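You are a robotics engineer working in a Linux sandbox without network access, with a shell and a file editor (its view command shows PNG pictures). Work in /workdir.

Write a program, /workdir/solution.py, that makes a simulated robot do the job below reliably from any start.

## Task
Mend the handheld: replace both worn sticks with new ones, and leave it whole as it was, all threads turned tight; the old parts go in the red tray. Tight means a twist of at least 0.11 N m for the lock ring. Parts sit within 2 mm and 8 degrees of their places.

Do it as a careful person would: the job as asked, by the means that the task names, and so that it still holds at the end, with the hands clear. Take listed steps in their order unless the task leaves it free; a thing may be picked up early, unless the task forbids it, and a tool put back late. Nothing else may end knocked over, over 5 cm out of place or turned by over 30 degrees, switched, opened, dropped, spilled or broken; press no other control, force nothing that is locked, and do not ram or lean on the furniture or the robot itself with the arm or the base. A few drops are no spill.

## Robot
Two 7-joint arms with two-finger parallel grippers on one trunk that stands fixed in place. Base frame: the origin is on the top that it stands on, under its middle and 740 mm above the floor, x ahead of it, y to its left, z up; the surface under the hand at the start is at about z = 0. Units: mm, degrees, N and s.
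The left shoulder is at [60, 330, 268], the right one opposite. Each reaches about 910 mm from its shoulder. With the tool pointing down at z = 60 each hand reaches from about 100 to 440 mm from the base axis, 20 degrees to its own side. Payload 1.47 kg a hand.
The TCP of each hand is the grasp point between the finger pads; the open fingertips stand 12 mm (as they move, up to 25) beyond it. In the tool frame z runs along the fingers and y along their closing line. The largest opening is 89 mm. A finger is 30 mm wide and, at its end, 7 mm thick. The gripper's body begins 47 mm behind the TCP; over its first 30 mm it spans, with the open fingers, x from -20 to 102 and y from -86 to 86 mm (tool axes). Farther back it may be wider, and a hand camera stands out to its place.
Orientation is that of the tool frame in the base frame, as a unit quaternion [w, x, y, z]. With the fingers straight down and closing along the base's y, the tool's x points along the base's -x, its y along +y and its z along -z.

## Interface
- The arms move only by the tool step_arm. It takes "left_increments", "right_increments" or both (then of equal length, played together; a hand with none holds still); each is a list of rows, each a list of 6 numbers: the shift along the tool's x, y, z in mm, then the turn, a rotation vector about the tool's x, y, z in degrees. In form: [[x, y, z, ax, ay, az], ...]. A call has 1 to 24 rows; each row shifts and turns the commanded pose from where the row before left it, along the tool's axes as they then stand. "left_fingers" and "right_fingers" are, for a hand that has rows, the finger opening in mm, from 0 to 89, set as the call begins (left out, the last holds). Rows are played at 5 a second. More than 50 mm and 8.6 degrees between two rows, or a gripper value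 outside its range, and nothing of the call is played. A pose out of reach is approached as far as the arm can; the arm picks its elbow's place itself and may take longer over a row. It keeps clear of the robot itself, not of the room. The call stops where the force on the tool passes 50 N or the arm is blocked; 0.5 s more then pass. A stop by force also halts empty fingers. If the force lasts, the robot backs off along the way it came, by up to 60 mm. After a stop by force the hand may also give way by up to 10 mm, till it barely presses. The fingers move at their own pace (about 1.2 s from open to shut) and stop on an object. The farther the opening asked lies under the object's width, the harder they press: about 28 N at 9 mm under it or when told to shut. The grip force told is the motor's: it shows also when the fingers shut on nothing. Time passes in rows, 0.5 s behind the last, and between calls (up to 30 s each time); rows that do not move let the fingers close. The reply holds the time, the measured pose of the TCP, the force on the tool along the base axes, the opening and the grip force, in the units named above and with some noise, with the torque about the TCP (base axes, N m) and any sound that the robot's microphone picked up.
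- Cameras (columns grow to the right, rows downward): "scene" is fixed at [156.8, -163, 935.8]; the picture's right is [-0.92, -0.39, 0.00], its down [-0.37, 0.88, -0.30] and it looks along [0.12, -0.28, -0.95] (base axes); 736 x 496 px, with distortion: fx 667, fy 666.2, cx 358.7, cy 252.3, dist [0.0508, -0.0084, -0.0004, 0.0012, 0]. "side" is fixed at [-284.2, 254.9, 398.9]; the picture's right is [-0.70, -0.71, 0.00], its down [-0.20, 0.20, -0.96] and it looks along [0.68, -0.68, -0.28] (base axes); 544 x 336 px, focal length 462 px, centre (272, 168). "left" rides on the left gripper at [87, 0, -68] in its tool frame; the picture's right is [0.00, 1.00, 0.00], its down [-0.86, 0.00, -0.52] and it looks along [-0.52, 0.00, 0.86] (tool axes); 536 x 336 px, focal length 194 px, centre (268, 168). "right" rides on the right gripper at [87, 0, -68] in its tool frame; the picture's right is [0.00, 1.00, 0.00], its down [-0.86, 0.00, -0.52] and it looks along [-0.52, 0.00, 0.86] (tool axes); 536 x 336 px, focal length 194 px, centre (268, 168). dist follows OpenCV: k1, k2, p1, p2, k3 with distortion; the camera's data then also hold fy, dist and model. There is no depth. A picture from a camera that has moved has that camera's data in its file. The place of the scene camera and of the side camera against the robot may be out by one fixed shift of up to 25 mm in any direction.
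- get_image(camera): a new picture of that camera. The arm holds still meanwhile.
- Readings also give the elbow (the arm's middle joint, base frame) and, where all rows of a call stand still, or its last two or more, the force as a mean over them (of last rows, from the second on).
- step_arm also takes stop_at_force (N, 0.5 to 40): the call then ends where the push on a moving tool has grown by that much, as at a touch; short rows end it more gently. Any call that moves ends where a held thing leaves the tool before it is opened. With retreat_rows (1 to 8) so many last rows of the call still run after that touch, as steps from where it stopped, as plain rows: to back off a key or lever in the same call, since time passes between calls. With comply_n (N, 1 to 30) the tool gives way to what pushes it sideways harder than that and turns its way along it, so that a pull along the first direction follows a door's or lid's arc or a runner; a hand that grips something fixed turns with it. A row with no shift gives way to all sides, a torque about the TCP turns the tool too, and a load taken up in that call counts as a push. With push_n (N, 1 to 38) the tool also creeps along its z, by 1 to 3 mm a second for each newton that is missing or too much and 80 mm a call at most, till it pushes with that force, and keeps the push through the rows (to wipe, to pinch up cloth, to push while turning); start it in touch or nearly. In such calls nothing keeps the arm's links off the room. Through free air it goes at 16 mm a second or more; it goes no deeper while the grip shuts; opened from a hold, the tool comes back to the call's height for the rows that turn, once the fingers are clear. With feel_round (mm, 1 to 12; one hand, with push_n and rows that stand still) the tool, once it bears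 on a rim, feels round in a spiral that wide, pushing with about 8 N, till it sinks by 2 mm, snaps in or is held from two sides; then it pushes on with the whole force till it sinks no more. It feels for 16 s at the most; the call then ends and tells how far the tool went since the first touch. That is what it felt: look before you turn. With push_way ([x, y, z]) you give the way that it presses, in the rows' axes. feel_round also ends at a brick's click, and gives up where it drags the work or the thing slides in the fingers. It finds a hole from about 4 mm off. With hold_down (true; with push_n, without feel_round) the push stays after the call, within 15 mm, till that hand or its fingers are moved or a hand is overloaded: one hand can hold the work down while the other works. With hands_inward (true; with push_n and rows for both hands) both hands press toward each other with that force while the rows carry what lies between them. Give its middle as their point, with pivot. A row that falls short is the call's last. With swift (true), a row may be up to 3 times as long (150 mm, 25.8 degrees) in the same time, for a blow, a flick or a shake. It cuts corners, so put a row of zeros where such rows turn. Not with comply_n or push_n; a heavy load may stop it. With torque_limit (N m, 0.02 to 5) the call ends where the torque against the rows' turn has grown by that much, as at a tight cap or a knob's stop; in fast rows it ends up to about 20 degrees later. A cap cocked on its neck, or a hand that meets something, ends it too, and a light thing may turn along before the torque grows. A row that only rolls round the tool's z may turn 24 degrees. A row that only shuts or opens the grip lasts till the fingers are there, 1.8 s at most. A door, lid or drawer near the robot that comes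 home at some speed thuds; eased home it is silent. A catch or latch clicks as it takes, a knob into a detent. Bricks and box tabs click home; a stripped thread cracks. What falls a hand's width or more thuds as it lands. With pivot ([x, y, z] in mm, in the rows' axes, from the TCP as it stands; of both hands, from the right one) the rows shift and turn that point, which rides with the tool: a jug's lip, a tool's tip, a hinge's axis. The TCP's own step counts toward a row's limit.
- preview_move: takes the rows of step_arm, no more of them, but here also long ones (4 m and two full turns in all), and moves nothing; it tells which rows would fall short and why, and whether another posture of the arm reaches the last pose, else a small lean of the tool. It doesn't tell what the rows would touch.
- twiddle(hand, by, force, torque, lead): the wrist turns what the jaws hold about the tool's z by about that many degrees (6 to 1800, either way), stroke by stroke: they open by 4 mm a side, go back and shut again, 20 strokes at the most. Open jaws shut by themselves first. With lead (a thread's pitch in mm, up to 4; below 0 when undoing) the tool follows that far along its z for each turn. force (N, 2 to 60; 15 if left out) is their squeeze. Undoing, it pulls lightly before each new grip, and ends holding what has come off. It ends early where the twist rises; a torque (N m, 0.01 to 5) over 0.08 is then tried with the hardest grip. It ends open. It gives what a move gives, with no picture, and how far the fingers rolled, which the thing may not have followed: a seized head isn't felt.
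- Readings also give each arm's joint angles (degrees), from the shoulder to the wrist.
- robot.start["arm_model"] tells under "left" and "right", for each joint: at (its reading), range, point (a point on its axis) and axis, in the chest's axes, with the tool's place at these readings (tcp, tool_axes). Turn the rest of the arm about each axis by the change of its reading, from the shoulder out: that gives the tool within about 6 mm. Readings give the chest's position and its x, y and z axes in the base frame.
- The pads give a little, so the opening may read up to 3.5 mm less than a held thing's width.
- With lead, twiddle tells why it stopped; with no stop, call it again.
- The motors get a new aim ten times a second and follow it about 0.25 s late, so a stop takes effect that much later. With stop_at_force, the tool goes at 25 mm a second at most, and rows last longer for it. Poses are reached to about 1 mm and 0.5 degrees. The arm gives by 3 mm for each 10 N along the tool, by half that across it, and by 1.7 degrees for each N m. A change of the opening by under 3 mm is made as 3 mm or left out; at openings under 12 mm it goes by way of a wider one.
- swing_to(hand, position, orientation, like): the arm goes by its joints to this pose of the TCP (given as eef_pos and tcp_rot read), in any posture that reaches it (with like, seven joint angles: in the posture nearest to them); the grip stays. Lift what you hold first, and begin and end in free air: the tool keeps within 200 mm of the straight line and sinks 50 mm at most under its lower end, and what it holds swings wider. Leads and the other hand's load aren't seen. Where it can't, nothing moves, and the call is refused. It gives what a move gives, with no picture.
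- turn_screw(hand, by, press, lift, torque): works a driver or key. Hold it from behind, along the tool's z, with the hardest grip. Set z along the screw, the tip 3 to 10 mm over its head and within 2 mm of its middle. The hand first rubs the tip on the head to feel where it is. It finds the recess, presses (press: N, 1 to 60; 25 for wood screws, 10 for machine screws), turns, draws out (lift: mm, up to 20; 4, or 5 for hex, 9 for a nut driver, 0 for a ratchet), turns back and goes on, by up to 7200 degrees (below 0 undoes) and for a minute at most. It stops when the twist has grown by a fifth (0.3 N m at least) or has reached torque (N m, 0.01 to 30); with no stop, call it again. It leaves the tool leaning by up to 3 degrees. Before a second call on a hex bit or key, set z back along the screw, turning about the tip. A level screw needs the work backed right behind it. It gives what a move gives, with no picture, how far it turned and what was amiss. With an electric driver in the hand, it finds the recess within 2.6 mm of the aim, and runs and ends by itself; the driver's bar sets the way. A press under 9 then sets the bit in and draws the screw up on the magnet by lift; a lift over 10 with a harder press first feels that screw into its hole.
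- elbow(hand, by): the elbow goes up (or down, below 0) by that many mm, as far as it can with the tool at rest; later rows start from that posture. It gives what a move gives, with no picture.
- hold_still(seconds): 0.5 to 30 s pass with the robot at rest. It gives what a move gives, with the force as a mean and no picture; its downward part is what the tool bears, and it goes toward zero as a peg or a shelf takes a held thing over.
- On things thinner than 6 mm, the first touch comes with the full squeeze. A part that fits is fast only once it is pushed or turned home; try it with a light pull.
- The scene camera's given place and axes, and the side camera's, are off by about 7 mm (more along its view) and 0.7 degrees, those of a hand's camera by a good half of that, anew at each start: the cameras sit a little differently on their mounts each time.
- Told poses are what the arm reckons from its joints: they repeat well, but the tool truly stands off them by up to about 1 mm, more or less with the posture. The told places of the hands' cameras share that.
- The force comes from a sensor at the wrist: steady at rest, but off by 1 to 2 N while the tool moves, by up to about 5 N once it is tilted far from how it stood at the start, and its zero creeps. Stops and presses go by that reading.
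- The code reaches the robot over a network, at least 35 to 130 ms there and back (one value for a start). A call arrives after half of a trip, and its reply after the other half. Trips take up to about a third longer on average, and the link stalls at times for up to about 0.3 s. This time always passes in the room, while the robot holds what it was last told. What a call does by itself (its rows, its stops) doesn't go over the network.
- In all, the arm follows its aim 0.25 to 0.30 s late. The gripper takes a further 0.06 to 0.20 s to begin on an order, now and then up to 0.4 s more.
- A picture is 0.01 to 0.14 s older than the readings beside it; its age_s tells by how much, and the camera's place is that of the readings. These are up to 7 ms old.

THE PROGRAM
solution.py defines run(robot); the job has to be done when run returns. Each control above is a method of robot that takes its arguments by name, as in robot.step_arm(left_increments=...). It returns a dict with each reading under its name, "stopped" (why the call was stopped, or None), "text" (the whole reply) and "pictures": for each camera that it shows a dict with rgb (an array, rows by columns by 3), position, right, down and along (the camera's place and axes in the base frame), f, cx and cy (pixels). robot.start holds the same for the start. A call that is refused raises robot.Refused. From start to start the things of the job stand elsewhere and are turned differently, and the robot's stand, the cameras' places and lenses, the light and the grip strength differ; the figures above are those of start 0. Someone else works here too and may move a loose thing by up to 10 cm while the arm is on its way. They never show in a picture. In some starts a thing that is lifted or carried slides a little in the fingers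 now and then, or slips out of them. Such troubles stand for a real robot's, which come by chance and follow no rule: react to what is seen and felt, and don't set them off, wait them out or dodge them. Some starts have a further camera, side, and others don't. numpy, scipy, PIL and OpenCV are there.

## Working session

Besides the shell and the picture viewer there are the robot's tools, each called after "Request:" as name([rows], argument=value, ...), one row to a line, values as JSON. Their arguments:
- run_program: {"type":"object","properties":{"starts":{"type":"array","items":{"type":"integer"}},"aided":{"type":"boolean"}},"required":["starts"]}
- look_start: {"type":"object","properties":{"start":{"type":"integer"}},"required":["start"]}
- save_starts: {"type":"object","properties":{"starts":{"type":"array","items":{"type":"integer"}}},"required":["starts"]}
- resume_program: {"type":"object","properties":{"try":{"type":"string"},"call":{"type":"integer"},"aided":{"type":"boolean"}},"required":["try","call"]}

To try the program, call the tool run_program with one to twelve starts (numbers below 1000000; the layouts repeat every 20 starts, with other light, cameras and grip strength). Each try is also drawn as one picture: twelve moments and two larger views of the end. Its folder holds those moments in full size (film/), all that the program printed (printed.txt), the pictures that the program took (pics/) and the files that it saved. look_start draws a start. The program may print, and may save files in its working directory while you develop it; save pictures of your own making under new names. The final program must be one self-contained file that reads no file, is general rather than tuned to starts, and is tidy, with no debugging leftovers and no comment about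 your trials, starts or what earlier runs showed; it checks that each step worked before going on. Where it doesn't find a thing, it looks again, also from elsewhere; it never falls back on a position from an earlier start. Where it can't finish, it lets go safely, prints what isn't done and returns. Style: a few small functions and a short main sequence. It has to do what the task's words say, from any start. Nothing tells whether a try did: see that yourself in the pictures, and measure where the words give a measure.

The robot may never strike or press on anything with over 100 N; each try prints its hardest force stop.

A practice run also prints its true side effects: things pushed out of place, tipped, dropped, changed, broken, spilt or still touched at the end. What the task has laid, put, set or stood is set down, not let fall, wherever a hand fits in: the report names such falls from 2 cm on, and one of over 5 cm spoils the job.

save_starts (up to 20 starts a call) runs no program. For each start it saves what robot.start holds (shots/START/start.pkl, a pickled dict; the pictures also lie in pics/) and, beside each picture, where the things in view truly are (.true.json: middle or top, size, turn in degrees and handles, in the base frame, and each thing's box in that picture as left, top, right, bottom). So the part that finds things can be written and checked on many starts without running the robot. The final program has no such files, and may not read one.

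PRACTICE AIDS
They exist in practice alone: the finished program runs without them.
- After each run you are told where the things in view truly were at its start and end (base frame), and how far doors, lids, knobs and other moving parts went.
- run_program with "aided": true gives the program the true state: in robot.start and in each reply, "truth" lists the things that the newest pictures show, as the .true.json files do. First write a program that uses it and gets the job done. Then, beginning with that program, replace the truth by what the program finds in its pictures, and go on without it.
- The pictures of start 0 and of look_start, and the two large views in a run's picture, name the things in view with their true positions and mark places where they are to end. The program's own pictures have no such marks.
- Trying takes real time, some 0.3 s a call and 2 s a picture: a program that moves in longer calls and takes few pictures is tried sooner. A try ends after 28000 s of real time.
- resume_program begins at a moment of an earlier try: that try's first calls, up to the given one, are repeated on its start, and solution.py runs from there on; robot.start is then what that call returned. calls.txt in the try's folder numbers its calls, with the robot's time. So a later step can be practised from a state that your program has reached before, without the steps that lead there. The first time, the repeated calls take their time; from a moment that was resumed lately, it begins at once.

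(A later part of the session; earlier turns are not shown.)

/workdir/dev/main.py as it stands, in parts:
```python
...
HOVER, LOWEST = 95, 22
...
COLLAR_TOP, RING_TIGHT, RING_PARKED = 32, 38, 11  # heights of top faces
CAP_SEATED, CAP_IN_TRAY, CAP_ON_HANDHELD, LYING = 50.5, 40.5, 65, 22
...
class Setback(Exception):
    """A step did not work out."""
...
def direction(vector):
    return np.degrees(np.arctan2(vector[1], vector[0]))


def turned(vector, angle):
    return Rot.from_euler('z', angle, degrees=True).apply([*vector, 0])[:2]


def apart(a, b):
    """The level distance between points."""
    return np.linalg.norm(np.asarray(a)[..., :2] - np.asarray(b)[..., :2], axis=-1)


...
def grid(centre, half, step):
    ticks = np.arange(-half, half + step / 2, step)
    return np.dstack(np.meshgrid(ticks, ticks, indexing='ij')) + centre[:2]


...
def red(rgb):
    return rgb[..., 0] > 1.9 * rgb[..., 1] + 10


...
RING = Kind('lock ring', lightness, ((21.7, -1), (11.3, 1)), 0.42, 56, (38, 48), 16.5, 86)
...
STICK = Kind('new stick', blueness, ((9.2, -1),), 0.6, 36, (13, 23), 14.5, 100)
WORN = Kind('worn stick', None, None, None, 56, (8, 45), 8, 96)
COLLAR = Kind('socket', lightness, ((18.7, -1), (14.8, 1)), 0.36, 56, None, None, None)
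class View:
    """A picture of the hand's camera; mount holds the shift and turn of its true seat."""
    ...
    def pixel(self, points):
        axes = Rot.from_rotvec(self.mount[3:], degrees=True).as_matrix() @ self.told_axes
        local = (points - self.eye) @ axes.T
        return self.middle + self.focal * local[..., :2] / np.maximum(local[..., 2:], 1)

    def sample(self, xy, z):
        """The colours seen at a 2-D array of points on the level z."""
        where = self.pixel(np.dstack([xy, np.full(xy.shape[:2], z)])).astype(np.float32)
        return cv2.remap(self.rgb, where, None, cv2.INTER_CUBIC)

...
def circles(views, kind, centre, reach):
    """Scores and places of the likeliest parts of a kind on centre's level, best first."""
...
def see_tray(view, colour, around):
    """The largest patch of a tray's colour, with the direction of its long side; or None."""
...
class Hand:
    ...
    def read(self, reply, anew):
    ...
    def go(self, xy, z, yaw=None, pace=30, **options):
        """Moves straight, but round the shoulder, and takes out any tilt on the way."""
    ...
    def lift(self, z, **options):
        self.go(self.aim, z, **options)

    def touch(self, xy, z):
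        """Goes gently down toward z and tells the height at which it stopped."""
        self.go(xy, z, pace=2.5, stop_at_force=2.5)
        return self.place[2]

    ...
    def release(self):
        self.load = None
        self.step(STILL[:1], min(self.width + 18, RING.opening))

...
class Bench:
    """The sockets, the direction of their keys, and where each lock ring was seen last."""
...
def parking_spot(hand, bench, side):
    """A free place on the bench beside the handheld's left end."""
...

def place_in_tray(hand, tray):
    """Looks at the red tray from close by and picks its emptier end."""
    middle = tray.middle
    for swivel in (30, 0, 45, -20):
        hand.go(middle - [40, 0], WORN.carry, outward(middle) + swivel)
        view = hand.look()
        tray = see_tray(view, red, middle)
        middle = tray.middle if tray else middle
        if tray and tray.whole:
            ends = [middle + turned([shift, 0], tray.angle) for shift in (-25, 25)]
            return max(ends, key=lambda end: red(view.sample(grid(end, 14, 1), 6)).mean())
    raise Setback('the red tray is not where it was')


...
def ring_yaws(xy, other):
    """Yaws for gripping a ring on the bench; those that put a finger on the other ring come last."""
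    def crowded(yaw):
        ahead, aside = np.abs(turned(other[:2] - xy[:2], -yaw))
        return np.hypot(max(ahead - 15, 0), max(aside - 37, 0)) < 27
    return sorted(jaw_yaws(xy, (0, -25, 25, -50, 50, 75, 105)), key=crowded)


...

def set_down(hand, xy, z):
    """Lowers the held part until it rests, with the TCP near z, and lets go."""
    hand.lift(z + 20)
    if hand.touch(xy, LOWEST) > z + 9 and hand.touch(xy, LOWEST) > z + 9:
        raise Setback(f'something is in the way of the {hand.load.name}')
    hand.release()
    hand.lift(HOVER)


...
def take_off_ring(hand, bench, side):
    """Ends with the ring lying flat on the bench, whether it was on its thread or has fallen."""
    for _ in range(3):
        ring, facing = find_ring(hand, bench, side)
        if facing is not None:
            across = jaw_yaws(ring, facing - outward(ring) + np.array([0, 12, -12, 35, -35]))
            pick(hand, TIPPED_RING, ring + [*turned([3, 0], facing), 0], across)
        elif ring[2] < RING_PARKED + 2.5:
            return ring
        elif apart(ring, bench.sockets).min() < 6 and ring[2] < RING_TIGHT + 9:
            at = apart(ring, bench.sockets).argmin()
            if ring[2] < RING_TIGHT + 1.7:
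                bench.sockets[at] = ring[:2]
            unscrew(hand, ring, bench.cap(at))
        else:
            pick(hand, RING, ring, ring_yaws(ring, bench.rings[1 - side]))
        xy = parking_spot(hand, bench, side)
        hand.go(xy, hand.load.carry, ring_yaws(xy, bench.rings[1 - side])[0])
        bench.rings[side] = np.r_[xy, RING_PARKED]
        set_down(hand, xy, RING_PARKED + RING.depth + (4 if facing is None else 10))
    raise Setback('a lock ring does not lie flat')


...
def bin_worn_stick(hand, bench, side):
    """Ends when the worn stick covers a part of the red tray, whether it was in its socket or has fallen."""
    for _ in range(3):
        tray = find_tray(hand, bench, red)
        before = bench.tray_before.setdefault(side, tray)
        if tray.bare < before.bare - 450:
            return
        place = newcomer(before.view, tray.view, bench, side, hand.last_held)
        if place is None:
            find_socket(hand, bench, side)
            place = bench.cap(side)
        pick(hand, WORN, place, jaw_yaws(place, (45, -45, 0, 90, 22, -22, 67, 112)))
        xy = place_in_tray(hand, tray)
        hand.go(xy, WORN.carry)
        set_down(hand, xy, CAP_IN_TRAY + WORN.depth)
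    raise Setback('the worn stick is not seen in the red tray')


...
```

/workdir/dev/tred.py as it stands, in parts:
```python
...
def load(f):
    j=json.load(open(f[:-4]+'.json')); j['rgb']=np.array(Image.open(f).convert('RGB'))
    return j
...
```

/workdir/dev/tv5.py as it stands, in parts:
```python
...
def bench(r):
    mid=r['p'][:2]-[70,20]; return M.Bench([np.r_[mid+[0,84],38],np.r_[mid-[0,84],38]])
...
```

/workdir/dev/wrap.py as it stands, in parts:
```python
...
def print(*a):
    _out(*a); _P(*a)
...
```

View /workdir/v/a.png

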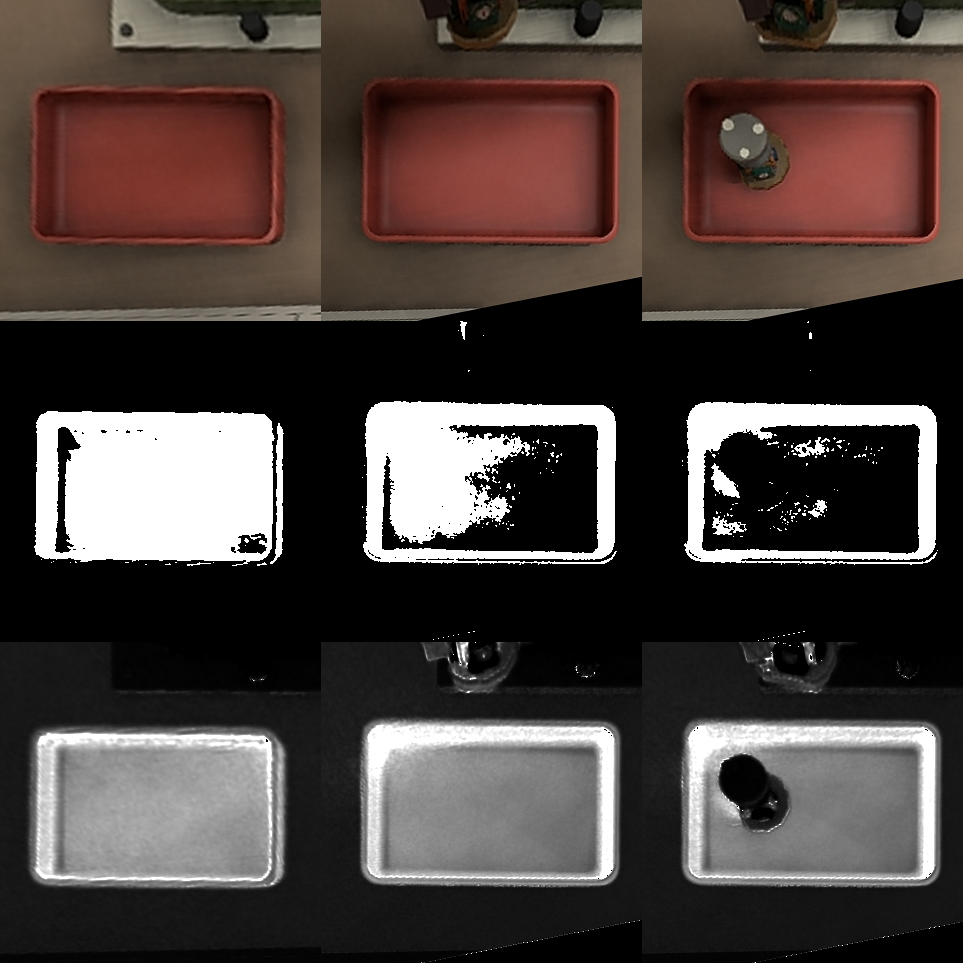

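```bash
cd /workdir; ls shots/3 shots/3/pics | head -30; python - <<'E'
import json,glob
f=glob.glob('shots/3/pics/*scene*.true.json')[0]
print(json.load(open(f))[:3] if isinstance(json.load(open(f)),list) else str(json.load(open(f)))[:1500])
E
ls runs | wc -l; nproc; sed -n 1,40p dev/rdata.py
```

```text
shots/3:
pics
start.pkl

shots/3/pics:
000_left.json
000_left.png
000_left.true.json
000_right.json
000_right.png
000_right.true.json
000_scene.json
000_scene.png
000_scene.true.json
000_side.json
000_side.png
000_side.true.json
{'time_s': 0.0, 'things': [{'name': 'new stick', 'centre': [439.0, -237.0, 22.0], 'size': [29.0, 25.0, 36.0], 'yaw': -96.0, 'tilt': 0, 'foot_top_z': [4.0, 41.0], 'box': [297, 289, 318, 312]}, {'name': 'new stick', 'centre': [434.0, -291.0, 22.0], 'size': [29.0, 25.0, 36.0], 'yaw': -96.0, 'tilt': 0, 'foot_top_z': [4.0, 41.0], 'box': [330, 270, 351, 294]}, {'name': 'lock ring', 'centre': [292.0, -221.0, 33.0], 'size': [44.0, 44.0, 11.0], 'yaw': -90.0, 'tilt': 0, 'foot_top_z': [27.0, 38.0], 'box': [343, 372, 377, 407]}, {'name': 'lock ring', 'centre': [292.0, -389.0, 33.0], 'size': [44.0, 44.0, 11.0], 'yaw': -90.0, 'tilt': 0, 'foot_top_z': [27.0, 38.0], 'box': [443, 301, 476, 334]}, {'name': 'worn stick', 'centre': [290.0, -221.0, 32.0], 'size': [29.0, 25.0, 36.0], 'yaw': -90.0, 'tilt': 0, 'foot_top_z': [14.0, 51.0], 'box': [351, 380, 369, 397]}, {'name': 'worn stick', 'centre': [290.0, -389.0, 32.0], 'size': [29.0, 25.0, 36.0], 'yaw': -90.0, 'tilt': 0, 'foot_top_z': [14.0, 51.0], 'box': [452, 307, 468, 324]}, {'name': 'red tray', 'top': [418.0, -424.0, 4.0], 'size': [110.0, 68.0], 'yaw': 87.0}, {'name': 'drift logger', 'centre': [488.0, 52.0, 33.0], 'size': [144.0, 76.0, 66.0], 'yaw': -90.0, 'tilt': 0, 'foot_top_z': [0.0, 66.0], 'box': [24, 330,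 169, 452]}, {'name': 'wiring chart', 'centre': [636.0, 135.0, 133.0], 'size': [420.0, 193.0, 265.0], 'yaw': -90.0, 'tilt': 0, 'foot_top_z': [0.0, 265.0], 'box': [-19, 132, 173, 422]}, {'name': 'blue plug', 'centre': [370.0, -54.0, 6.0],
224
2
import glob,re,pickle,numpy as np
def cases(pat='runs/045*'):
    out=[]
    for r in sorted(glob.glob(pat)):
        for l in open(r+'/log.txt'):
            m=re.match(r'DROP.*tilt (\d+) pic (\d+)',l)
            if m:
                n=int(m[2]); fs=[f'{r}/{k:03d}_data.pkl' for k in (n-1,n)]
                far=[f for f in sorted(glob.glob(r+'/*_far.pkl')) if int(f.split('/')[-1][:3])<n][-1]
                d=pickle.load(open(fs[1],'rb'))
                t=min((x for x in d['truth'] if x['name']=='lock ring'),key=lambda x:np.hypot(*(np.array(x['centre'])-d['p'])[:2]))
                out.append((int(m[1]),fs,far,t))
    return out
if __name__=='__main__':
    print(' '.join(f for c in cases() if c[0]>20 for f in c[1]))
```

```bash
cd /workdir; cat > dev/audit.py <<'E'
import sys; sys.path.insert(0,'dev')
from main import *
import json, glob, pickle, re, os
from PIL import Image
def load(f):
    j=json.load(open(f[:-4]+'.json')); j['rgb']=np.array(Image.open(f).convert('RGB'))
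    return j
LAY={}
for l in range(20):
    d={}
    for s in (l,l+20):
        for f in glob.glob(f'shots/{s}/pics/*.true.json'):
            for t in json.load(open(f))['things']:
                if 'centre' in t:
                    lst=d.setdefault(t['name'],[])
                    if not any(apart(t['centre'],u['centre'])<10 for u in lst): lst.append(t)
                elif t['name']=='red tray': d['top']=[t]
    LAY[l]=d
def runs():
    seen={}
    for r in sorted(glob.glob('runs/*_start*')):
        n=len(glob.glob(r+'/pics/*_right.png')); s=int(r.split('start')[1])
        if n>=30: seen[s]=r
    return seen
def views(r):
    for f in sorted(glob.glob(r+'/pics/*_right.png'))[1:]:
        yield f, View(load(f),np.zeros(6))
def inside(v,pts):
    p=v.pixel(pts); return ((p>5)&(p<[530,330])).all()
def rect(c,yaw,a,b,step=2):
    u,w=np.meshgrid(np.arange(-a,a+.1,step),np.arange(-b,b+.1,step),indexing='ij')
    return np.array(c[:2])+u[...,None]*turned([1,0],yaw)+w[...,None]*turned([0,1],yaw)
if __name__=='__main__':
    print({l:(len(d.get('top',[])),len(d.get('green tray',[]))) for l,d in LAY.items()})
    R=runs(); print(len(R))
    res=[]
    for s,r in R.items():
        d=LAY[s%20]; t=d['top'][0]; g=d['green tray'][0]
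        rows=[]
        for f,v in views(r):
            if v.told_place[2]>250 and abs(direction(v.told_axes[0])+90)<15 or apart(v.told_place,t['top'])<65:
                xy=rect(t['top'],t['yaw'],46,25)
                if not inside(v,np.dstack([xy,np.full(xy.shape[:2],6)])): continue
                rgb=v.sample(xy,6); q=(rgb[...,0]+2)/(rgb[...,1]+2)
                ring=rect(t['top'],t['yaw'],75,55); m=np.ones(ring.shape[:2],bool); m[3:-3,3:-3]=0
                o=v.sample(ring,2)[m]; o=o[o.sum(1)>60]; oq=(o[:,0]+2)/(o[:,1]+2)
                al=v.rgb[::4,::4].reshape(-1,3); al=al[al.sum(1)>120]
                rows.append((v.told_place[2]>250, np.percentile(q,50), np.percentile(oq,75), np.median((al[:,0]+2)/(al[:,1]+2)), np.mean(al[:,0])/np.mean(al[:,1]), red(rgb).mean(), f))
        res.append((s,rows))
    pickle.dump(res,open('dev/audit.pk','wb'))
    for s,rows in res:
        far=[x for x in rows if x[0]]; near=[x for x in rows if not x[0]]
        fmt=lambda L: '-' if not L else 'floor %.2f mat %.2f pic %.2f..%.2f red %.2f'%(min(x[1] for x in L),max(x[2] for x in L),min(x[3] for x in L),max(x[3] for x in L),min(x[5] for x in L))
        print(s,fmt(far),'|',fmt(near))
E
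time python dev/audit.py > /tmp/audit.txt; head -2 /tmp/audit.txt; tail -n +3 /tmp/audit.txt | sort -k3 -n | awk 'NR<=14 || NR%6==0'; echo; tail -n +3 /tmp/audit.txt | sort -k5 -n | tail -12
```

```text
{0: (1, 1), 1: (1, 1), 2: (1, 1), 3: (1, 1), 4: (1, 1), 5: (1, 1), 6: (1, 1), 7: (1, 1), 8: (1, 1), 9: (1, 1), 10: (1, 1), 11: (1, 1), 12: (1, 1), 13: (1, 1), 14: (1, 1), 15: (1, 1), 16: (1, 1), 17: (1, 1), 18: (1, 1), 19: (1, 1)}
132
2 - | floor 2.25 mat 1.36 pic 1.20..1.20 red 0.80
3 - | floor 2.31 mat 1.38 pic 1.32..1.32 red 0.80
322 - | -
327 - | -
331 - | -
333 - | floor 2.11 mat 1.33 pic 1.20..1.21 red 0.94
342 - | floor 2.11 mat 1.25 pic 1.11..1.11 red 0.59
4 - | floor 2.30 mat 1.33 pic 1.21..1.22 red 0.80
5 - | floor 2.25 mat 1.34 pic 1.19..1.19 red 0.73
6 - | floor 2.26 mat 1.35 pic 1.25..1.26 red 0.79
7 - | floor 2.10 mat 1.26 pic 1.20..1.20 red 0.64
8 - | floor 2.09 mat 1.32 pic 1.21..1.22 red 0.57
9 - | floor 2.14 mat 1.25 pic 1.11..1.11 red 0.65
354 floor 2.01 mat 1.20 pic 1.05..1.06 red 0.38 | floor 2.12 mat 1.21 pic 1.11..1.12 red 0.71
348 floor 2.04 mat 1.27 pic 1.10..1.11 red 0.44 | floor 2.10 mat 1.26 pic 1.15..1.16 red 0.72
224 floor 2.07 mat 1.23 pic 1.07..1.08 red 0.54 | floor 2.12 mat 1.23 pic 1.10..1.12 red 0.82
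377 floor 2.10 mat 1.24 pic 1.08..1.08 red 0.51 | floor 2.14 mat 1.23 pic 1.10..1.10 red 0.74
247 floor 2.12 mat 1.29 pic 1.12..1.12 red 0.58 | floor 2.12 mat 1.29 pic 1.21..1.22 red 0.73
307 floor 2.13 mat 1.29 pic 1.12..1.12 red 0.61 | floor 2.16 mat 1.28 pic 1.21..1.22 red 0.77
240 floor 2.15 mat 1.28 pic 1.11..1.11 red 0.62 | floor 2.07 mat 1.28 pic 1.21..1.22 red 0.68
244 floor 2.16 mat 1.28 pic 1.13..1.14 red 0.57 | floor 2.20 mat 1.28 pic 1.16..1.17 red 0.83
358 floor 2.17 mat 1.24 pic 1.09..1.09 red 0.57 | floor 2.07 mat 1.24 pic 1.12..1.13 red 0.67
341 floor 2.18 mat 1.30 pic 1.13..1.13 red 0.61 | floor 2.21 mat 1.30 pic 1.16..1.16 red 0.80
381 floor 2.18 mat 1.31 pic 1.14..1.15 red 0.64 | floor 2.24 mat 1.31 pic 1.17..1.18 red 0.81
306 floor 2.20 mat 1.29 pic 1.12..1.12 red 0.62 | -
384 floor 2.20 mat 1.29 pic 1.14..1.14 red 0.59 | floor 2.31 mat 1.30 pic 1.17..1.17 red 0.80
245 floor 2.22 mat 1.31 pic 1.12..1.13 red 0.63 | floor 2.18 mat 1.30 pic 1.18..1.18 red 0.80
222 floor 2.23 mat 1.30 pic 1.13..1.14 red 0.87 | floor 2.25 mat 1.30 pic 1.16..1.16 red 0.99
350 floor 2.24 mat 1.29 pic 1.12..1.12 red 0.61 | floor 2.17 mat 1.28 pic 1.23..1.23 red 0.83
250 floor 2.25 mat 1.28 pic 1.12..1.12 red 0.63 | floor 2.15 mat 1.27 pic 1.23..1.23 red 0.79
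217 floor 2.27 mat 1.33 pic 1.16..1.17 red 0.65 | floor 2.29 mat 1.35 pic 1.19..1.20 red 0.83
246 floor 2.29 mat 1.34 pic 1.15..1.16 red 0.62 | floor 2.23 mat 1.32 pic 1.24..1.24 red 0.79
346 floor 2.32 mat 1.33 pic 1.17..1.17 red 0.65 | floor 2.26 mat 1.35 pic 1.26..1.27 red 0.84
329 floor 2.42 mat 1.34 pic 1.16..1.16 red 1.00 | -

356 floor 2.33 mat 1.38 pic 1.16..1.17 red 0.68 | floor 2.28 mat 1.42 pic 1.22..1.23 red 0.85
248 floor 2.20 mat 1.42 pic 1.14..1.15 red 0.63 | floor 2.14 mat 1.33 pic 1.22..1.25 red 0.76
8 - | floor 2.09 mat 1.32 pic 1.21..1.22 red 0.57
7 - | floor 2.10 mat 1.26 pic 1.20..1.20 red 0.64
333 - | floor 2.11 mat 1.33 pic 1.20..1.21 red 0.94
342 - | floor 2.11 mat 1.25 pic 1.11..1.11 red 0.59
9 - | floor 2.14 mat 1.25 pic 1.11..1.11 red 0.65
2 - | floor 2.25 mat 1.36 pic 1.20..1.20 red 0.80
5 - | floor 2.25 mat 1.34 pic 1.19..1.19 red 0.73
6 - | floor 2.26 mat 1.35 pic 1.25..1.26 red 0.79
4 - | floor 2.30 mat 1.33 pic 1.21..1.22 red 0.80
3 - | floor 2.31 mat 1.38 pic 1.32..1.32 red 0.80
real	1m9.648s
user	0m44.918s
sys	0m3.290s
```

```bash
cd /workdir; python - <<'E'
import pickle,numpy as np
res=pickle.load(open('dev/audit.pk','rb'))
rows=[x for s,r in res for x in r]
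a=np.array([x[1:6] for x in rows],float)
print(len(a))
for i,n in enumerate('floor mat picmedian picmean redshare'.split()): print(n,np.percentile(a[:,i],[0,1,5,50,95,99,100]).round(2))
print('floor/pic',np.percentile(a[:,0]/a[:,2],[0,1,5,50,95,100]).round(2),'mat/pic',np.percentile(a[:,1]/a[:,2],[0,1,5,50,95,99,100]).round(2))
print(sorted((round(float(x[1]),2),round(float(x[2]),2),x[6]) for x in rows)[:8])
print(sorted((round(float(x[2]),2),round(float(x[1]),2),x[6]) for x in rows)[-8:])
E
```

```text
950
floor [1.9  1.99 2.06 2.23 2.41 2.45 2.49]
mat [1.16 1.19 1.21 1.28 1.34 1.38 1.76]
picmedian [1.01 1.05 1.07 1.13 1.22 1.26 1.32]
picmean [1.02 1.05 1.08 1.13 1.22 1.25 1.3 ]
redshare [0.1  0.39 0.52 0.78 1.   1.   1.  ]
floor/pic [1.6  1.7  1.76 1.99 2.13 2.2 ] mat/pic [1.03 1.03 1.05 1.14 1.16 1.18 1.42]
[(1.9, 1.19, 'runs/050_start363/pics/167_right.png'), (1.94, 1.19, 'runs/052_start378/pics/165_right.png'), (1.95, 1.21, 'runs/052_start391/pics/167_right.png'), (1.96, 1.2, 'runs/052_start391/pics/267_right.png'), (1.96, 1.21, 'runs/052_start391/pics/192_right.png'), (1.96, 1.21, 'runs/052_start391/pics/217_right.png'), (1.97, 1.21, 'runs/052_start391/pics/242_right.png'), (1.98, 1.72, 'runs/042_start310/pics/287_right.png')]
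[(1.39, 2.35, 'runs/023_start215/pics/134_right.png'), (1.4, 2.4, 'runs/032_start248/pics/129_right.png'), (1.41, 2.32, 'runs/050_start356/pics/142_right.png'), (1.42, 2.23, 'runs/032_start248/pics/179_right.png'), (1.42, 2.28, 'runs/050_start356/pics/166_right.png'), (1.72, 1.98, 'runs/042_start310/pics/287_right.png'), (1.72, 1.99, 'runs/042_start310/pics/361_right.png'), (1.76, 2.01, 'runs/042_start310/pics/403_right.png')]
```

```bash
cd /workdir; cat > dev/audit2.py <<'E'
from audit import *
def red2(rgb): return rgb[...,0] > 1.55*rgb[...,1]+8
R=runs(); out=[]
for s,r in R.items():
    if s<200 or int(r[5:8]) in (42,43,45,46,47,48): continue
    d=LAY[s%20]; t=d['top'][0]; g=d['green tray'][0]
    mid=np.mean([x['centre'][:2] for x in d['lock ring']],0)
    far=[];near=[];gr=[]
    for f,v in views(r):
        if v.told_place[2]>250 and apart(v.told_place,mid+[70,20]+np.array([87,7]))<25:
            a,b=(see_tray(v,c,mid+[100,0]) for c in (red,red2))
            far.append((a.bare,b.bare,a.whole,b.whole,float(apart(b.middle,t['top'])),(b.angle-t['yaw']+90)%180-90))
            c=see_tray(v,green,mid+[100,0])
            rgb=v.sample(rect(g['centre'],g['yaw'],46,25),6); q=np.median((rgb[...,1]+2)/(rgb[...,0]+2))
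            gr.append((c.whole,float(apart(c.middle,g['centre'])),(c.angle-g['yaw']+90)%180-90,q))
        elif v.told_place[2]<170 and apart(v.told_place,t['top'])<65 and abs(v.told_place[2]-164)<2.5:
            b=see_tray(v,red2,np.array(t['top']))
            if b and b.whole:
                ends=[b.middle+turned([sh,0],b.angle) for sh in (-25,25)]
                near.append([sorted(float(c(v.sample(grid(e,14,1),6)).mean().round(2)) for e in ends) for c in (red,red2)]+[float(apart(b.middle,t['top']))])
            else: near.append(None)
    out.append((s,far,near,gr))
pickle.dump(out,open('dev/audit2.pk','wb'))
E
cd /workdir; time PYTHONPATH=dev python dev/audit2.py; python - <<'E'
import pickle,numpy as np
out=pickle.load(open('dev/audit2.pk','rb'))
print(len(out))
P=lambda n,x: print(n,len(x),np.percentile(x,[0,2,10,50,90,98,100]).round(2))
ok=[o for o in out if len(o[1])==6]
for i,n in ((0,'old'),(1,'new')):
    P(n+' bare',[o[1][0][i] for o in ok]); P(n+' drop1',[o[1][0][i]-o[1][1][i] for o in ok]); P(n+' drop2',[o[1][2][i]-o[1][3][i] for o in ok]); P(n+' same',[abs(o[1][k][i]-o[1][k+1][i]) for o in ok for k in (1,3,4)])
    print('whole',np.mean([x[2+i] for o in out for x in o[1]]))
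P('err',[x[4] for o in out for x in o[1]]); P('ang',[x[5] for o in out for x in o[1]])
print('near none',[(o[0],o[2]) for o in out if None in o[2]][:10])
two=[o[2] for o in out if len(o[2])==2 and None not in o[2]]
for i in (0,1):
    P('first lo',[t[0][i][0] for t in two]); P('second lo',[t[1][i][0] for t in two]); P('second hi',[t[1][i][1] for t in two])
P('near err',[x[2] for t in two for x in t])
print('green whole',np.mean([x[0] for o in out for x in o[3]]))
for k,n in ((1,'err'),(2,'ang'),(3,'ratio')): P('green '+n,[x[k] for o in out for x in o[3]])
print([(o[0],[(x[0],round(x[1]),round(x[2])) for x in o[3]]) for o in out if any(not x[0] or abs(x[2])>4 for x in o[3])])
E
```

```text
Traceback (most recent call last):
  File "/workdir/dev/audit2.py", line 1, in <module>
    from audit import *
  File "/workdir/dev/audit.py", line 2, in <module>
    from main import *
  File "/workdir/dev/main.py", line 9, in <module>
    import cv2
ModuleNotFoundError: No module named 'cv2'

real	0m0.040s
user	0m0.032s
sys	0m0.008s
Traceback (most recent call last):
  File "<stdin>", line 2, in <module>
FileNotFoundError: [Errno 2] No such file or directory: 'dev/audit2.pk'
```

```bash
cd /workdir; time python dev/audit2.py; cat > dev/audit2p.py <<'E'
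import pickle,numpy as np
out=pickle.load(open('dev/audit2.pk','rb'))
print(len(out))
P=lambda n,x: print(n,len(x),np.percentile(x,[0,2,10,50,90,98,100]).round(2))
ok=[o for o in out if len(o[1])==6]
for i,n in ((0,'old'),(1,'new')):
    P(n+' bare',[o[1][0][i] for o in ok]); P(n+' drop1',[o[1][0][i]-o[1][1][i] for o in ok]); P(n+' drop2',[o[1][2][i]-o[1][3][i] for o in ok]); P(n+' same',[abs(o[1][k][i]-o[1][k+1][i]) for o in ok for k in (1,3,4)])
    print('whole',np.mean([x[2+i] for o in out for x in o[1]]))
P('err',[x[4] for o in out for x in o[1]]); P('ang',[x[5] for o in out for x in o[1]])
print('near none',[(o[0],o[2]) for o in out if None in o[2]][:10])
two=[o[2] for o in out if len(o[2])==2 and None not in o[2]]
for i in (0,1):
    P('first lo',[t[0][i][0] for t in two]); P('second lo',[t[1][i][0] for t in two]); P('second hi',[t[1][i][1] for t in two])
P('near err',[x[2] for t in two for x in t])
print('green whole',np.mean([x[0] for o in out for x in o[3]]))
for k,n in ((1,'err'),(2,'ang'),(3,'ratio')): P('green '+n,[x[k] for o in out for x in o[3]])
print([(o[0],[(x[0],round(x[1]),round(x[2])) for x in o[3]]) for o in out if any(not x[0] or abs(x[2])>4 for x in o[3])])
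E
python dev/audit2p.py | cut -c1-1500
```

```text
101
old bare 59 [7124.   7303.96 7757.6  8371.   8835.2  9175.64 9386.  ]
old drop1 59 [ 914.    921.32 1019.8  1171.   1476.4  1765.24 1807.  ]
old drop2 59 [ 770.    802.44  874.2  1057.   1496.4  2067.76 2219.  ]
old same 177 [  0.     1.     5.6   36.   106.   175.88 190.  ]
whole 0.9965217391304347
new bare 59 [ 8629.    8694.24  8862.4   9374.    9747.4  10171.96 10230.  ]
new drop1 59 [ 669.    681.92  758.    877.   1041.6  1087.12 1139.  ]
new drop2 59 [544.  584.4 642.6 755.  866.  924.2 958. ]
new same 177 [  0.     1.     3.6   20.    58.4   79.48 100.  ]
whole 1.0
err 575 [ 0.17  0.72  1.46  3.62  7.39  9.49 10.49]
ang 575 [-0.93 -0.66 -0.46  0.    0.67  1.    2.  ]
near none [(346, [None, [[1.0, 1.0], [1.0, 1.0], 6.183476681980726], None, [[0.2, 1.0], [0.32, 1.0], 5.901136714494462], None, None, None, None]), (347, [None, [[0.96, 1.0], [1.0, 1.0], 2.675244936831274], None, [[0.15, 0.96], [0.26, 1.0], 2.6459006369549165], None, None, None, None, None]), (348, [None, [[1.0, 1.0], [1.0, 1.0], 4.095693581992489], None, [[0.1, 0.99], [0.31, 1.0], 3.5368118157022437], None, None, None, None]), (349, [None, [[1.0, 1.0], [1.0, 1.0], 2.549479831856039], None, [[0.23, 1.0], [0.31, 1.0], 2.5495097567963922], None, None, None, None, None]), (352, [None, [[0.79, 1.0], [1.0, 1.0], 2.670604399861764], None, [[0.15, 0.81], [0.3, 1.0], 2.3299958841274453], None, None, None, None]), (359, [None, [[1.0, 1.0], [1.0, 1.0], 2.8786966960577227], None, [[0.15, 1.0], [0.27, 1.0], 2.440972521020279], None, None, None, None]), (367, [[[0.54, 1.0], [0.55, 1.0], 34.08727804665368], [[1.0, 1.0], [1.0, 1.0], 4.42165906078947], None, [[0.23, 1.0], [0.35, 1.0], 3.8686134648659447], None, None, None, [[0.32, 0.53], [0.55, 0.6], 33.685624249339675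], [[0.28, 0.53], [0.55, 0.61], 33.7605331270344]]), (368, [None, [[1.0, 1.0], [1.0, 1.0], 3.6400695325099424], None, [[0.11, 1.0], [0.31, 1.0], 3.900266005068185], None, None, None, None]), (372, [None, [[0.94, 1.0], [1.0, 1.0], 4.4461426207055625], None, [[0.15, 0.93], [0.3, 1.0], 4.169403542123175], None, None, None, None, None]), (379, [[[0.56, 0.77], [0.64, 1.0], 6.538708393032665], [[1.0, 1.0], [1.0, 1.0], 4.27151543503916
first lo 54 [0.42 0.77 0.88 1.   1.   1.   1.  ]
second lo 54 [0.04 0.04 0.11 0.2  0.25 0.3  0.37]
second hi 54 [0.28 0.79 0.9  1.   1.   1.   1.  ]
first lo 54 [1. 1. 1. 1. 1. 1. 1.]
second lo 54 [0.22 0.23 0.25 0.31 0.35 0.46 0.49]
second hi 54 [1. 1. 1. 1. 1. 1. 1.]
near err 108 [0.5  0.6  1.5  3.5  6.   8.03 8.71]
green whole 1.0
green err 575 [ 0.72  0.92  1.71  4.41  9.01  9.87 11.13]
green ang 575 [-1.87 -1.46 -0.57  0.    0.66  0.93  1.13]
green ratio 575 [1.29 1.31 1.34 1.39 1.45 1.48 1.57]
[]
real	1m2.402s
user	0m58.802s
sys	0m8.120s
```

```bash
cd /workdir; grep -E "locate" runs/049_start340/log.txt | cut -c1-70; cat > dev/audit3.py <<'E'
from audit import *
seq=[]
for l in open('runs/049_start340/log.txt'):
    m=re.match(r' *[\d.]+ #(\d+) \.+locate (\w+) +-> \[(.*?)\]',l)
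    if m: seq.append((int(m[1]),{'lock':RING,'sock':COLLAR,'new':STICK}[m[2]],round(float(m[3].split()[2]))))
res={}
for s,r in runs().items():
    V=list(views(r))
    if len(V)!=52: continue
    for n,kind,z in seq:
        for k in (n-2,n-1):
            f,v=V[k]
            x=v.told_axes[0]; back=np.array([-x[1],x[0]])  # tool x on the level
            tcp=v.told_place[:2]-87*back
            hits=circles([v],kind._replace(least=0.1),np.r_[tcp,z],15)
            res.setdefault((kind.name,kind.least,5*round(z/5)),[]).append((round(float(hits[0][0]),2) if hits else 0,f[5:]))
for k,x in res.items():
    print(k,len(x),np.percentile([a for a,_ in x],[0,1,5,50,100]).round(2),sorted(x)[:2])
E
time python dev/audit3.py
```

```text
  34.0 #008 ..locate lock -> [ 242.  -221.4   38. ] | p=[ 242.  -221.6
  96.9 #011 ..locate lock -> [ 220.2 -132.     9.6] | p=[ 220.  -131.8
 102.5 #013 ..locate lock -> [ 242.2 -389.1   37.9] | p=[ 242.1 -389.6
 167.0 #016 ..locate lock -> [ 282.1 -118.1    9.2] | p=[ 283.6 -117.7
 175.4 #019 .locate sock -> [ 241.6 -221.8   32.1] | p=[ 242.1 -221.2 
 200.9 #024 .locate sock -> [ 241.4 -389.4   31.4] | p=[ 242.  -389.9 
 225.6 #028 .locate sock -> [ 241.6 -221.9   31.5] | p=[ 242.3 -222.3 
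 233.9 #032 ..locate new  -> [ 345.3 -169.2   40.3] | p=[ 345.8 -169.8
 252.4 #034 .locate new  -> [ 241.  -221.1   49.7] | p=[ 241.2 -220.8 
 257.3 #036 .locate sock -> [ 241.9 -389.8   32.7] | p=[ 241.4 -390.1 
 265.5 #040 ..locate new  -> [ 364.  -219.8   39.4] | p=[ 365.2 -220.7
 285.1 #042 .locate new  -> [ 240.9 -388.4   49.8] | p=[ 242.1 -388.  
 290.4 #044 .locate sock -> [ 241.9 -221.6   31.8] | p=[ 243.5 -221.4 
 294.9 #046 ...locate lock -> [ 220.1 -131.8    9.7] | p=[ 221.7 -131.
 387.3 #048 ..locate lock -> [ 242.7 -221.8   38.1] | p=[ 243.1 -221.9
 392.3 #050 .locate sock -> [ 241.1 -389.6   32.2] | p=[ 241.7 -389.3 
 398.1 #052 ...locate lock -> [ 282.1 -118.2    9.2] | p=[ 281.9 -117.
 493.9 #054 ..locate lock -> [ 241.1 -389.5   37.7] | p=[ 240.9 -389.8
real	0m44.156s
user	0m42.191s
sys	0m1.606s
```

```bash
cd /workdir; sed -i 's/len(V)!=52/len(V)!=54/' dev/audit3.py; time python dev/audit3.py
```

```text
('lock ring', 0.42, 40) 648 [0.32 0.37 0.47 0.66 0.77] [(0.32, '049_start345/pics/031_right.png'), (0.33, '049_start345/pics/375_right.png')]
('lock ring', 0.42, 10) 648 [0.42 0.52 0.59 0.75 0.83] [(0.42, '023_start213/pics/079_right.png'), (0.44, '023_start213/pics/235_right.png')]
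('socket', 0.36, 30) 810 [0.33 0.37 0.42 0.62 0.83] [(0.33, '023_start213/pics/130_right.png'), (0.34, '035_start255/pics/130_right.png')]
('new stick', 0.6, 40) 324 [0.72 0.72 0.75 0.84 0.9 ] [(0.72, '023_start208/pics/202_right.png'), (0.72, '023_start213/pics/208_right.png')]
('new stick', 0.6, 50) 324 [0.63 0.66 0.72 0.81 0.89] [(0.63, '023_start215/pics/192_right.png'), (0.63, '032_start231/pics/225_right.png')]
('socket', 0.36, 35) 162 [0.28 0.3  0.48 0.78 0.87] [(0.28, '023_start213/pics/202_right.png'), (0.28, '035_start255/pics/207_right.png')]
real	0m49.781s
user	0m48.407s
sys	0m1.221s
```

```bash
cd /workdir; cat > dev/audit4.py <<'E'
from audit import *
res={}; seen=set()
for r in sorted(glob.glob('runs/*_start*'),reverse=True):
    s=int(r.split('start')[1])
    if s in seen or not os.path.exists(r+'/log.txt') or int(r[5:8]) in (42,43,45,46,47,48): continue
    got=0
    for l in open(r+'/log.txt'):
        m=re.match(r' *[\d.]+ #(\d+) \.+locate (\w+) +-> \[(.*?)\]',l)
        if not m: continue
        kind={'lock':RING,'sock':COLLAR,'new':STICK}[m[2]]; p=np.array(m[3].split(),float)
        levels={'lock':(11,38),'sock':(32,),'new':(40.5,50.5)}[m[2]]
        z=min(levels,key=lambda q:abs(q-p[2]))
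        if abs(z-p[2])>3: continue
        for k in (int(m[1])-1,int(m[1])):
            f=glob.glob(f'{r}/{k:03d}_*.pkl')
            if not f: continue
            d=pickle.load(open(f[0],'rb'))
            if 'mount' not in d: continue
            v=View(d['pic'],d['mount']); got+=1
            sc=[]
            for rise in (0,7,-7):
                hits=circles([v],kind._replace(least=0.05),np.r_[p[:2],z+rise],15)
                sc.append(round(float(hits[0][0]),2) if hits else 0)
            # the best false peak nearby
            hits=circles([v],kind._replace(least=0.05),np.r_[p[:2],z],45)
            false=max([h[0] for h in hits if apart(h[1],p)>8],default=0)
            res.setdefault((kind.name,kind.least,z),[]).append((sc[0],max(sc),round(float(false),2),f[0][5:]))
    if got>20: seen.add(s)
print(len(seen))
pickle.dump(res,open('dev/audit4.pk','wb'))
for k,x in res.items():
    print(k,len(x),'own',np.percentile([a[0] for a in x],[0,1,5,50,100]).round(2),'best',np.percentile([a[1] for a in x],[0,1,5,50]).round(2),'false',np.percentile([a[2] for a in x],[50,95,99,100]).round(2),sorted(x)[:4])
E
time python dev/audit4.py
```

```text
54
('lock ring', 0.42, 38) 422 own [0.6  0.62 0.63 0.68 0.79] best [0.6  0.62 0.63 0.68] false [0.24 0.29 0.31 0.38] [(0.6, 0.6, 0.3, '035_start259/053_locate.pkl'), (0.61, 0.61, 0.21, '044_start329/048_locate.pkl'), (0.62, 0.62, 0.22, '035_start250/048_locate.pkl'), (0.62, 0.62, 0.22, '044_start323/053_locate.pkl')]
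('lock ring', 0.42, 11) 440 own [0.65 0.66 0.7  0.77 0.83] best [0.65 0.66 0.7  0.77] false [0.22 0.27 0.29 0.31] [(0.65, 0.65, 0.16, '044_start329/052_locate.pkl'), (0.65, 0.65, 0.2, '044_start329/015_locate.pkl'), (0.66, 0.66, 0.18, '044_start321/052_locate.pkl'), (0.66, 0.66, 0.2, '032_start240/051_locate.pkl')]
('socket', 0.36, 32) 688 own [0.55 0.58 0.59 0.66 0.88] best [0.55 0.58 0.59 0.66] false [0.2  0.23 0.25 0.26] [(0.55, 0.55, 0.18, '044_start329/018_locate.pkl'), (0.55, 0.55, 0.19, '032_start245/020_locate.pkl'), (0.57, 0.57, 0.18, '044_start329/043_locate.pkl'), (0.58, 0.58, 0.16, '032_start240/019_locate.pkl')]
('new stick', 0.6, 40.5) 228 own [0.61 0.65 0.74 0.84 0.89] best [0.61 0.65 0.74 0.84] false [0.45 0.59 0.67 0.7 ] [(0.61, 0.61, 0.66, '040_start305/056_locate.pkl'), (0.62, 0.62, 0.67, '040_start305/070_locate.pkl'), (0.63, 0.63, 0.69, '040_start305/083_locate.pkl'), (0.7, 0.74, 0.59, '040_start305/055_locate.pkl')]
('new stick', 0.6, 50.5) 232 own [0.67 0.68 0.72 0.8  0.89] best [0.67 0.69 0.72 0.82] false [0.41 0.53 0.57 0.59] [(0.67, 0.67, 0.38, '032_start231/041_locate.pkl'), (0.68, 0.68, 0.4, '044_start331/041_locate.pkl'), (0.68, 0.7, 0.36, '032_start245/036_locate.pkl'), (0.69, 0.69, 0.4, '044_start331/034_locate.pkl')]
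real	0m23.825s
user	0m20.822s
sys	0m0.529s
```

```bash
cd /workdir; cat > dev/audit5.py <<'E'
from audit import *
A=[];B=[]
for s,r in runs().items():
    if s<200: continue
    d=LAY[s%20]; rings=[np.r_[x['centre'][:2],38] for x in d['lock ring']]
    if len(rings)<2: continue
    it=views(r); f,v=next(it)
    if v.told_place[2]<250: continue
    hits=circles([v],RING._replace(least=.1),np.r_[np.mean(rings,0)[:2],38],240)
    own=[max([h[0] for h in hits if apart(h[1],q)<18],default=0) for q in rings]
    false=max([h[0] for h in hits if min(apart(h[1],q) for q in rings)>18],default=0)
    f2,v2=next(it)
    A.append((round(float(min(own)),2),round(float(false),2),int(v2.told_place[2]),f[5:]))
    for f,v in it:
        if v.told_place[2]>250 and 'x' not in f: last=(f,v)
        else: continue
    # new sticks in the first far picture after the rings are off
    for f,v in views(r):
        if v.told_place[2]>250 and int(f.split('/')[-1][:3])>100:
            st=[np.r_[x['centre'][:2],40.5] for x in d['new stick']]
            hits=circles([v],STICK._replace(least=.1),np.r_[np.mean(rings,0)[:2],40.5],240)
            B.append((round(float(min(max([h[0] for h in hits if apart(h[1],q)<15],default=0) for q in st)),2),f[5:])); break
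print(len(A),np.percentile([a[0] for a in A],[0,2,10,50,100]),np.percentile([a[1] for a in A],[50,90,100]),sorted(A)[:8],[a for a in A if a[2]>250])
print(len(B),np.percentile([a[0] for a in B],[0,2,10,50,100]),sorted(B)[:8])
E
time python dev/audit5.py
```

```text
115 [0.47   0.5128 0.59   0.66   0.74  ] [0.28 0.33 0.41] [(0.47, 0.26, 204, '051_start366/pics/014_right.png'), (0.5, 0.28, 206, '032_start244/pics/014_right.png'), (0.51, 0.33, 207, '052_start377/pics/014_right.png'), (0.52, 0.26, 206, '048_start329/pics/014_right.png'), (0.52, 0.28, 207, '052_start384/pics/014_right.png'), (0.53, 0.26, 207, '035_start259/pics/013_right.png'), (0.55, 0.28, 205, '032_start241/pics/013_right.png'), (0.55, 0.32, 206, '042_start318/pics/014_right.png')] []
111 [0.88 0.88 0.89 0.9  0.93] [(0.88, '029_start218/pics/122_right.png'), (0.88, '040_start309/pics/129_right.png'), (0.88, '042_start317/pics/131_right.png'), (0.88, '048_start320/pics/398_right.png'), (0.88, '048_start329/pics/274_right.png'), (0.88, '049_start341/pics/127_right.png'), (0.88, '049_start348/pics/129_right.png'), (0.89, '023_start206/pics/123_right.png')]
real	1m1.178s
user	0m59.658s
sys	0m1.699s
```

```bash
cd /workdir; python - <<'E'
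import glob,re,collections
n=collections.Counter(); ex=[]
for f in sorted(glob.glob('runs/*/log.txt')):
    if int(f[5:8]) not in (32,35,44,49,40,23,29): continue
    L=[l for l in open(f) if re.match(r' *[\d.]+ #',l)]
    k=0
    for i,l in enumerate(L):
        name=l.split()[2].strip('.')
        if name=='touch': k+=1
        else:
            if k:
                n[name,k]+=1
                if k>1 and name in('set_down','pick'): ex.append((f,[x.split()[4] for x in L[i-k:i]],name))
            k=0
print(n); print(ex[:20])
E
```

```text
Counter({('pick', 1): 352, ('set_down', 1): 222, ('comes_free', 1): 115, ('locate', 1): 101, ('screw_on', 1): 97, ('let_go', 1): 11, ('pick', 3): 5, ('fit_ring', 19): 5, ('fit_new_stick', 19): 4, ('screw_on', 2): 2, ('locate', 4): 2, ('pick', 2): 1, ('screw_on', 3): 1, ('wiggle', 1): 1, ('!!', 1): 1, ('locate', 6): 1, ('set_down', 2): 1, ('locate', 5): 1})
[('runs/032_start241/log.txt', ['33.0', '27.5'], 'pick'), ('runs/040_start301/log.txt', ['36.5', '39.9', '39.7'], 'pick'), ('runs/040_start302/log.txt', ['40.0', '34.1', '40.1'], 'pick'), ('runs/040_start302/log.txt', ['40.2', '33.9', '39.9'], 'pick'), ('runs/040_start302/log.txt', ['40.0', '34.0', '40.2'], 'pick'), ('runs/040_start302/log.txt', ['39.8', '34.0', '40.2'], 'pick'), ('runs/040_start306/log.txt', ['60.5', '60.4'], 'set_down')]
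```

```bash
cd /workdir; python - <<'E'
s=open('dev/main.py').read()
def rep(a,b):
    global s
    assert s.count(a)==1,a
    s=s.replace(a,b)
rep("rgb[..., 0] > 1.9 * rgb[..., 1] + 10","rgb[..., 0] > 1.55 * rgb[..., 1] + 8")
rep("before.bare - 450","before.bare - 350")
rep('''def place_in_tray(hand, tray):
    """Looks at the red tray from close by and picks its emptier end."""''','''def places_in_tray(hand, tray):
    """Looks at the red tray from close by; its two ends, the emptier one first."""''')
rep("return max(ends, key=lambda end: red(view.sample(grid(end, 14, 1), 6)).mean())","return sorted(ends, key=lambda end: -red(view.sample(grid(end, 14, 1), 6)).mean())")
rep('''def set_down(hand, xy, z):
    """Lowers the held part until it rests, with the TCP near z, and lets go."""
    hand.lift(z + 20)
    if hand.touch(xy, LOWEST) > z + 9 and hand.touch(xy, LOWEST) > z + 9:
        raise Setback(f'something is in the way of the {hand.load.name}')
    hand.release()
    hand.lift(HOVER)
''','''def set_down(hand, places, z, yaw=None):
    """Lets go of the held part at the first of these places where it comes to rest with the TCP near z."""
    for xy in places:
        hand.go(xy, hand.load.carry, yaw)
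        if hand.touch(xy, LOWEST) < z + 9:
            hand.release()
            return hand.lift(HOVER)
        hand.lift(hand.load.carry)
    raise Setback(f'something is in the way of the {hand.load.name}')
''')
rep('''        xy = parking_spot(hand, bench, side)
        hand.go(xy, hand.load.carry, ring_yaws(xy, bench.rings[1 - side])[0])
        bench.rings[side] = np.r_[xy, RING_PARKED]
        set_down(hand, xy, RING_PARKED + RING.depth + (4 if facing is None else 10))
''','''        xy, rest = parking_spot(hand, bench, side), RING_PARKED + RING.depth + (4 if facing is None else 10)
        set_down(hand, [xy], rest, ring_yaws(xy, bench.rings[1 - side])[0])
        bench.rings[side] = np.r_[xy, RING_PARKED]
''')
rep('''        xy = place_in_tray(hand, tray)
        hand.go(xy, WORN.carry)
        set_down(hand, xy, CAP_IN_TRAY + WORN.depth)
''','''        set_down(hand, places_in_tray(hand, tray), CAP_IN_TRAY + WORN.depth)
''')
open('dev/main.py','w').write(s)
E
sed -i 's/ place_in_tray / places_in_tray /' dev/wrap.py; diff dev/main_v8.py dev/main.py; awk 'length>120' dev/main.py
```

```text
82c82
<     return rgb[..., 0] > 1.9 * rgb[..., 1] + 10
---
>     return rgb[..., 0] > 1.55 * rgb[..., 1] + 8
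544,545c544,545
< def place_in_tray(hand, tray):
<     """Looks at the red tray from close by and picks its emptier end."""
---
> def places_in_tray(hand, tray):
>     """Looks at the red tray from close by; its two ends, the emptier one first."""
554c554
<             return max(ends, key=lambda end: red(view.sample(grid(end, 14, 1), 6)).mean())
---
>             return sorted(ends, key=lambda end: -red(view.sample(grid(end, 14, 1), 6)).mean())
586,592c586,594
< def set_down(hand, xy, z):
<     """Lowers the held part until it rests, with the TCP near z, and lets go."""
<     hand.lift(z + 20)
<     if hand.touch(xy, LOWEST) > z + 9 and hand.touch(xy, LOWEST) > z + 9:
<         raise Setback(f'something is in the way of the {hand.load.name}')
<     hand.release()
<     hand.lift(HOVER)
---
> def set_down(hand, places, z, yaw=None):
>     """Lets go of the held part at the first of these places where it comes to rest with the TCP near z."""
>     for xy in places:
>         hand.go(xy, hand.load.carry, yaw)
>         if hand.touch(xy, LOWEST) < z + 9:
>             hand.release()
>             return hand.lift(HOVER)
>         hand.lift(hand.load.carry)
>     raise Setback(f'something is in the way of the {hand.load.name}')
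698,699c700,701
<         xy = parking_spot(hand, bench, side)
<         hand.go(xy, hand.load.carry, ring_yaws(xy, bench.rings[1 - side])[0])
---
>         xy, rest = parking_spot(hand, bench, side), RING_PARKED + RING.depth + (4 if facing is None else 10)
>         set_down(hand, [xy], rest, ring_yaws(xy, bench.rings[1 - side])[0])
701d702
<         set_down(hand, xy, RING_PARKED + RING.depth + (4 if facing is None else 10))
718c719
<         if tray.bare < before.bare - 450:
---
>         if tray.bare < before.bare - 350:
725,727c726
<         xy = place_in_tray(hand, tray)
<         hand.go(xy, WORN.carry)
<         set_down(hand, xy, CAP_IN_TRAY + WORN.depth)
---
>         set_down(hand, places_in_tray(hand, tray), CAP_IN_TRAY + WORN.depth)
```

```bash
cd /workdir; cat > dev/audit6.py <<'E'
from audit import *
import main
new=main.red
def old(rgb): return rgb[...,0]>1.9*rgb[...,1]+10
class H:
    load=RING
    def go(s,*a): pass
    def look(s): return s.v
D=[]
for r in sorted(glob.glob('runs/0[345]*_start*')):
    fs=sorted(glob.glob(r+'/*parking_spot.pkl'))[:2]
    if len(fs)<2 or int(r[5:8]) not in (32,35,44,49): continue
    s=int(r.split('start')[1]); rings=[np.r_[x['centre'][:2],38] for x in LAY[s%20]['lock ring']]
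    res=[]
    for c in (old,new):
        main.red=c; b=Bench(rings); o=[]
        for side,f in enumerate(fs):
            d=pickle.load(open(f,'rb')); h=H(); h.v=View(d['pic'],d['mount'])
            xy=main.parking_spot(h,b,side); b.rings[side]=np.r_[xy,11]; o.append(xy)
        res.append(o)
    D.append((s,apart(res[0],res[1]).round()))
print(len(D),[d for d in D if d[1].max()>2])
E
python dev/audit6.py; cat dev/main.py dev/wrap.py > solution.py
```

```text
47 []
```

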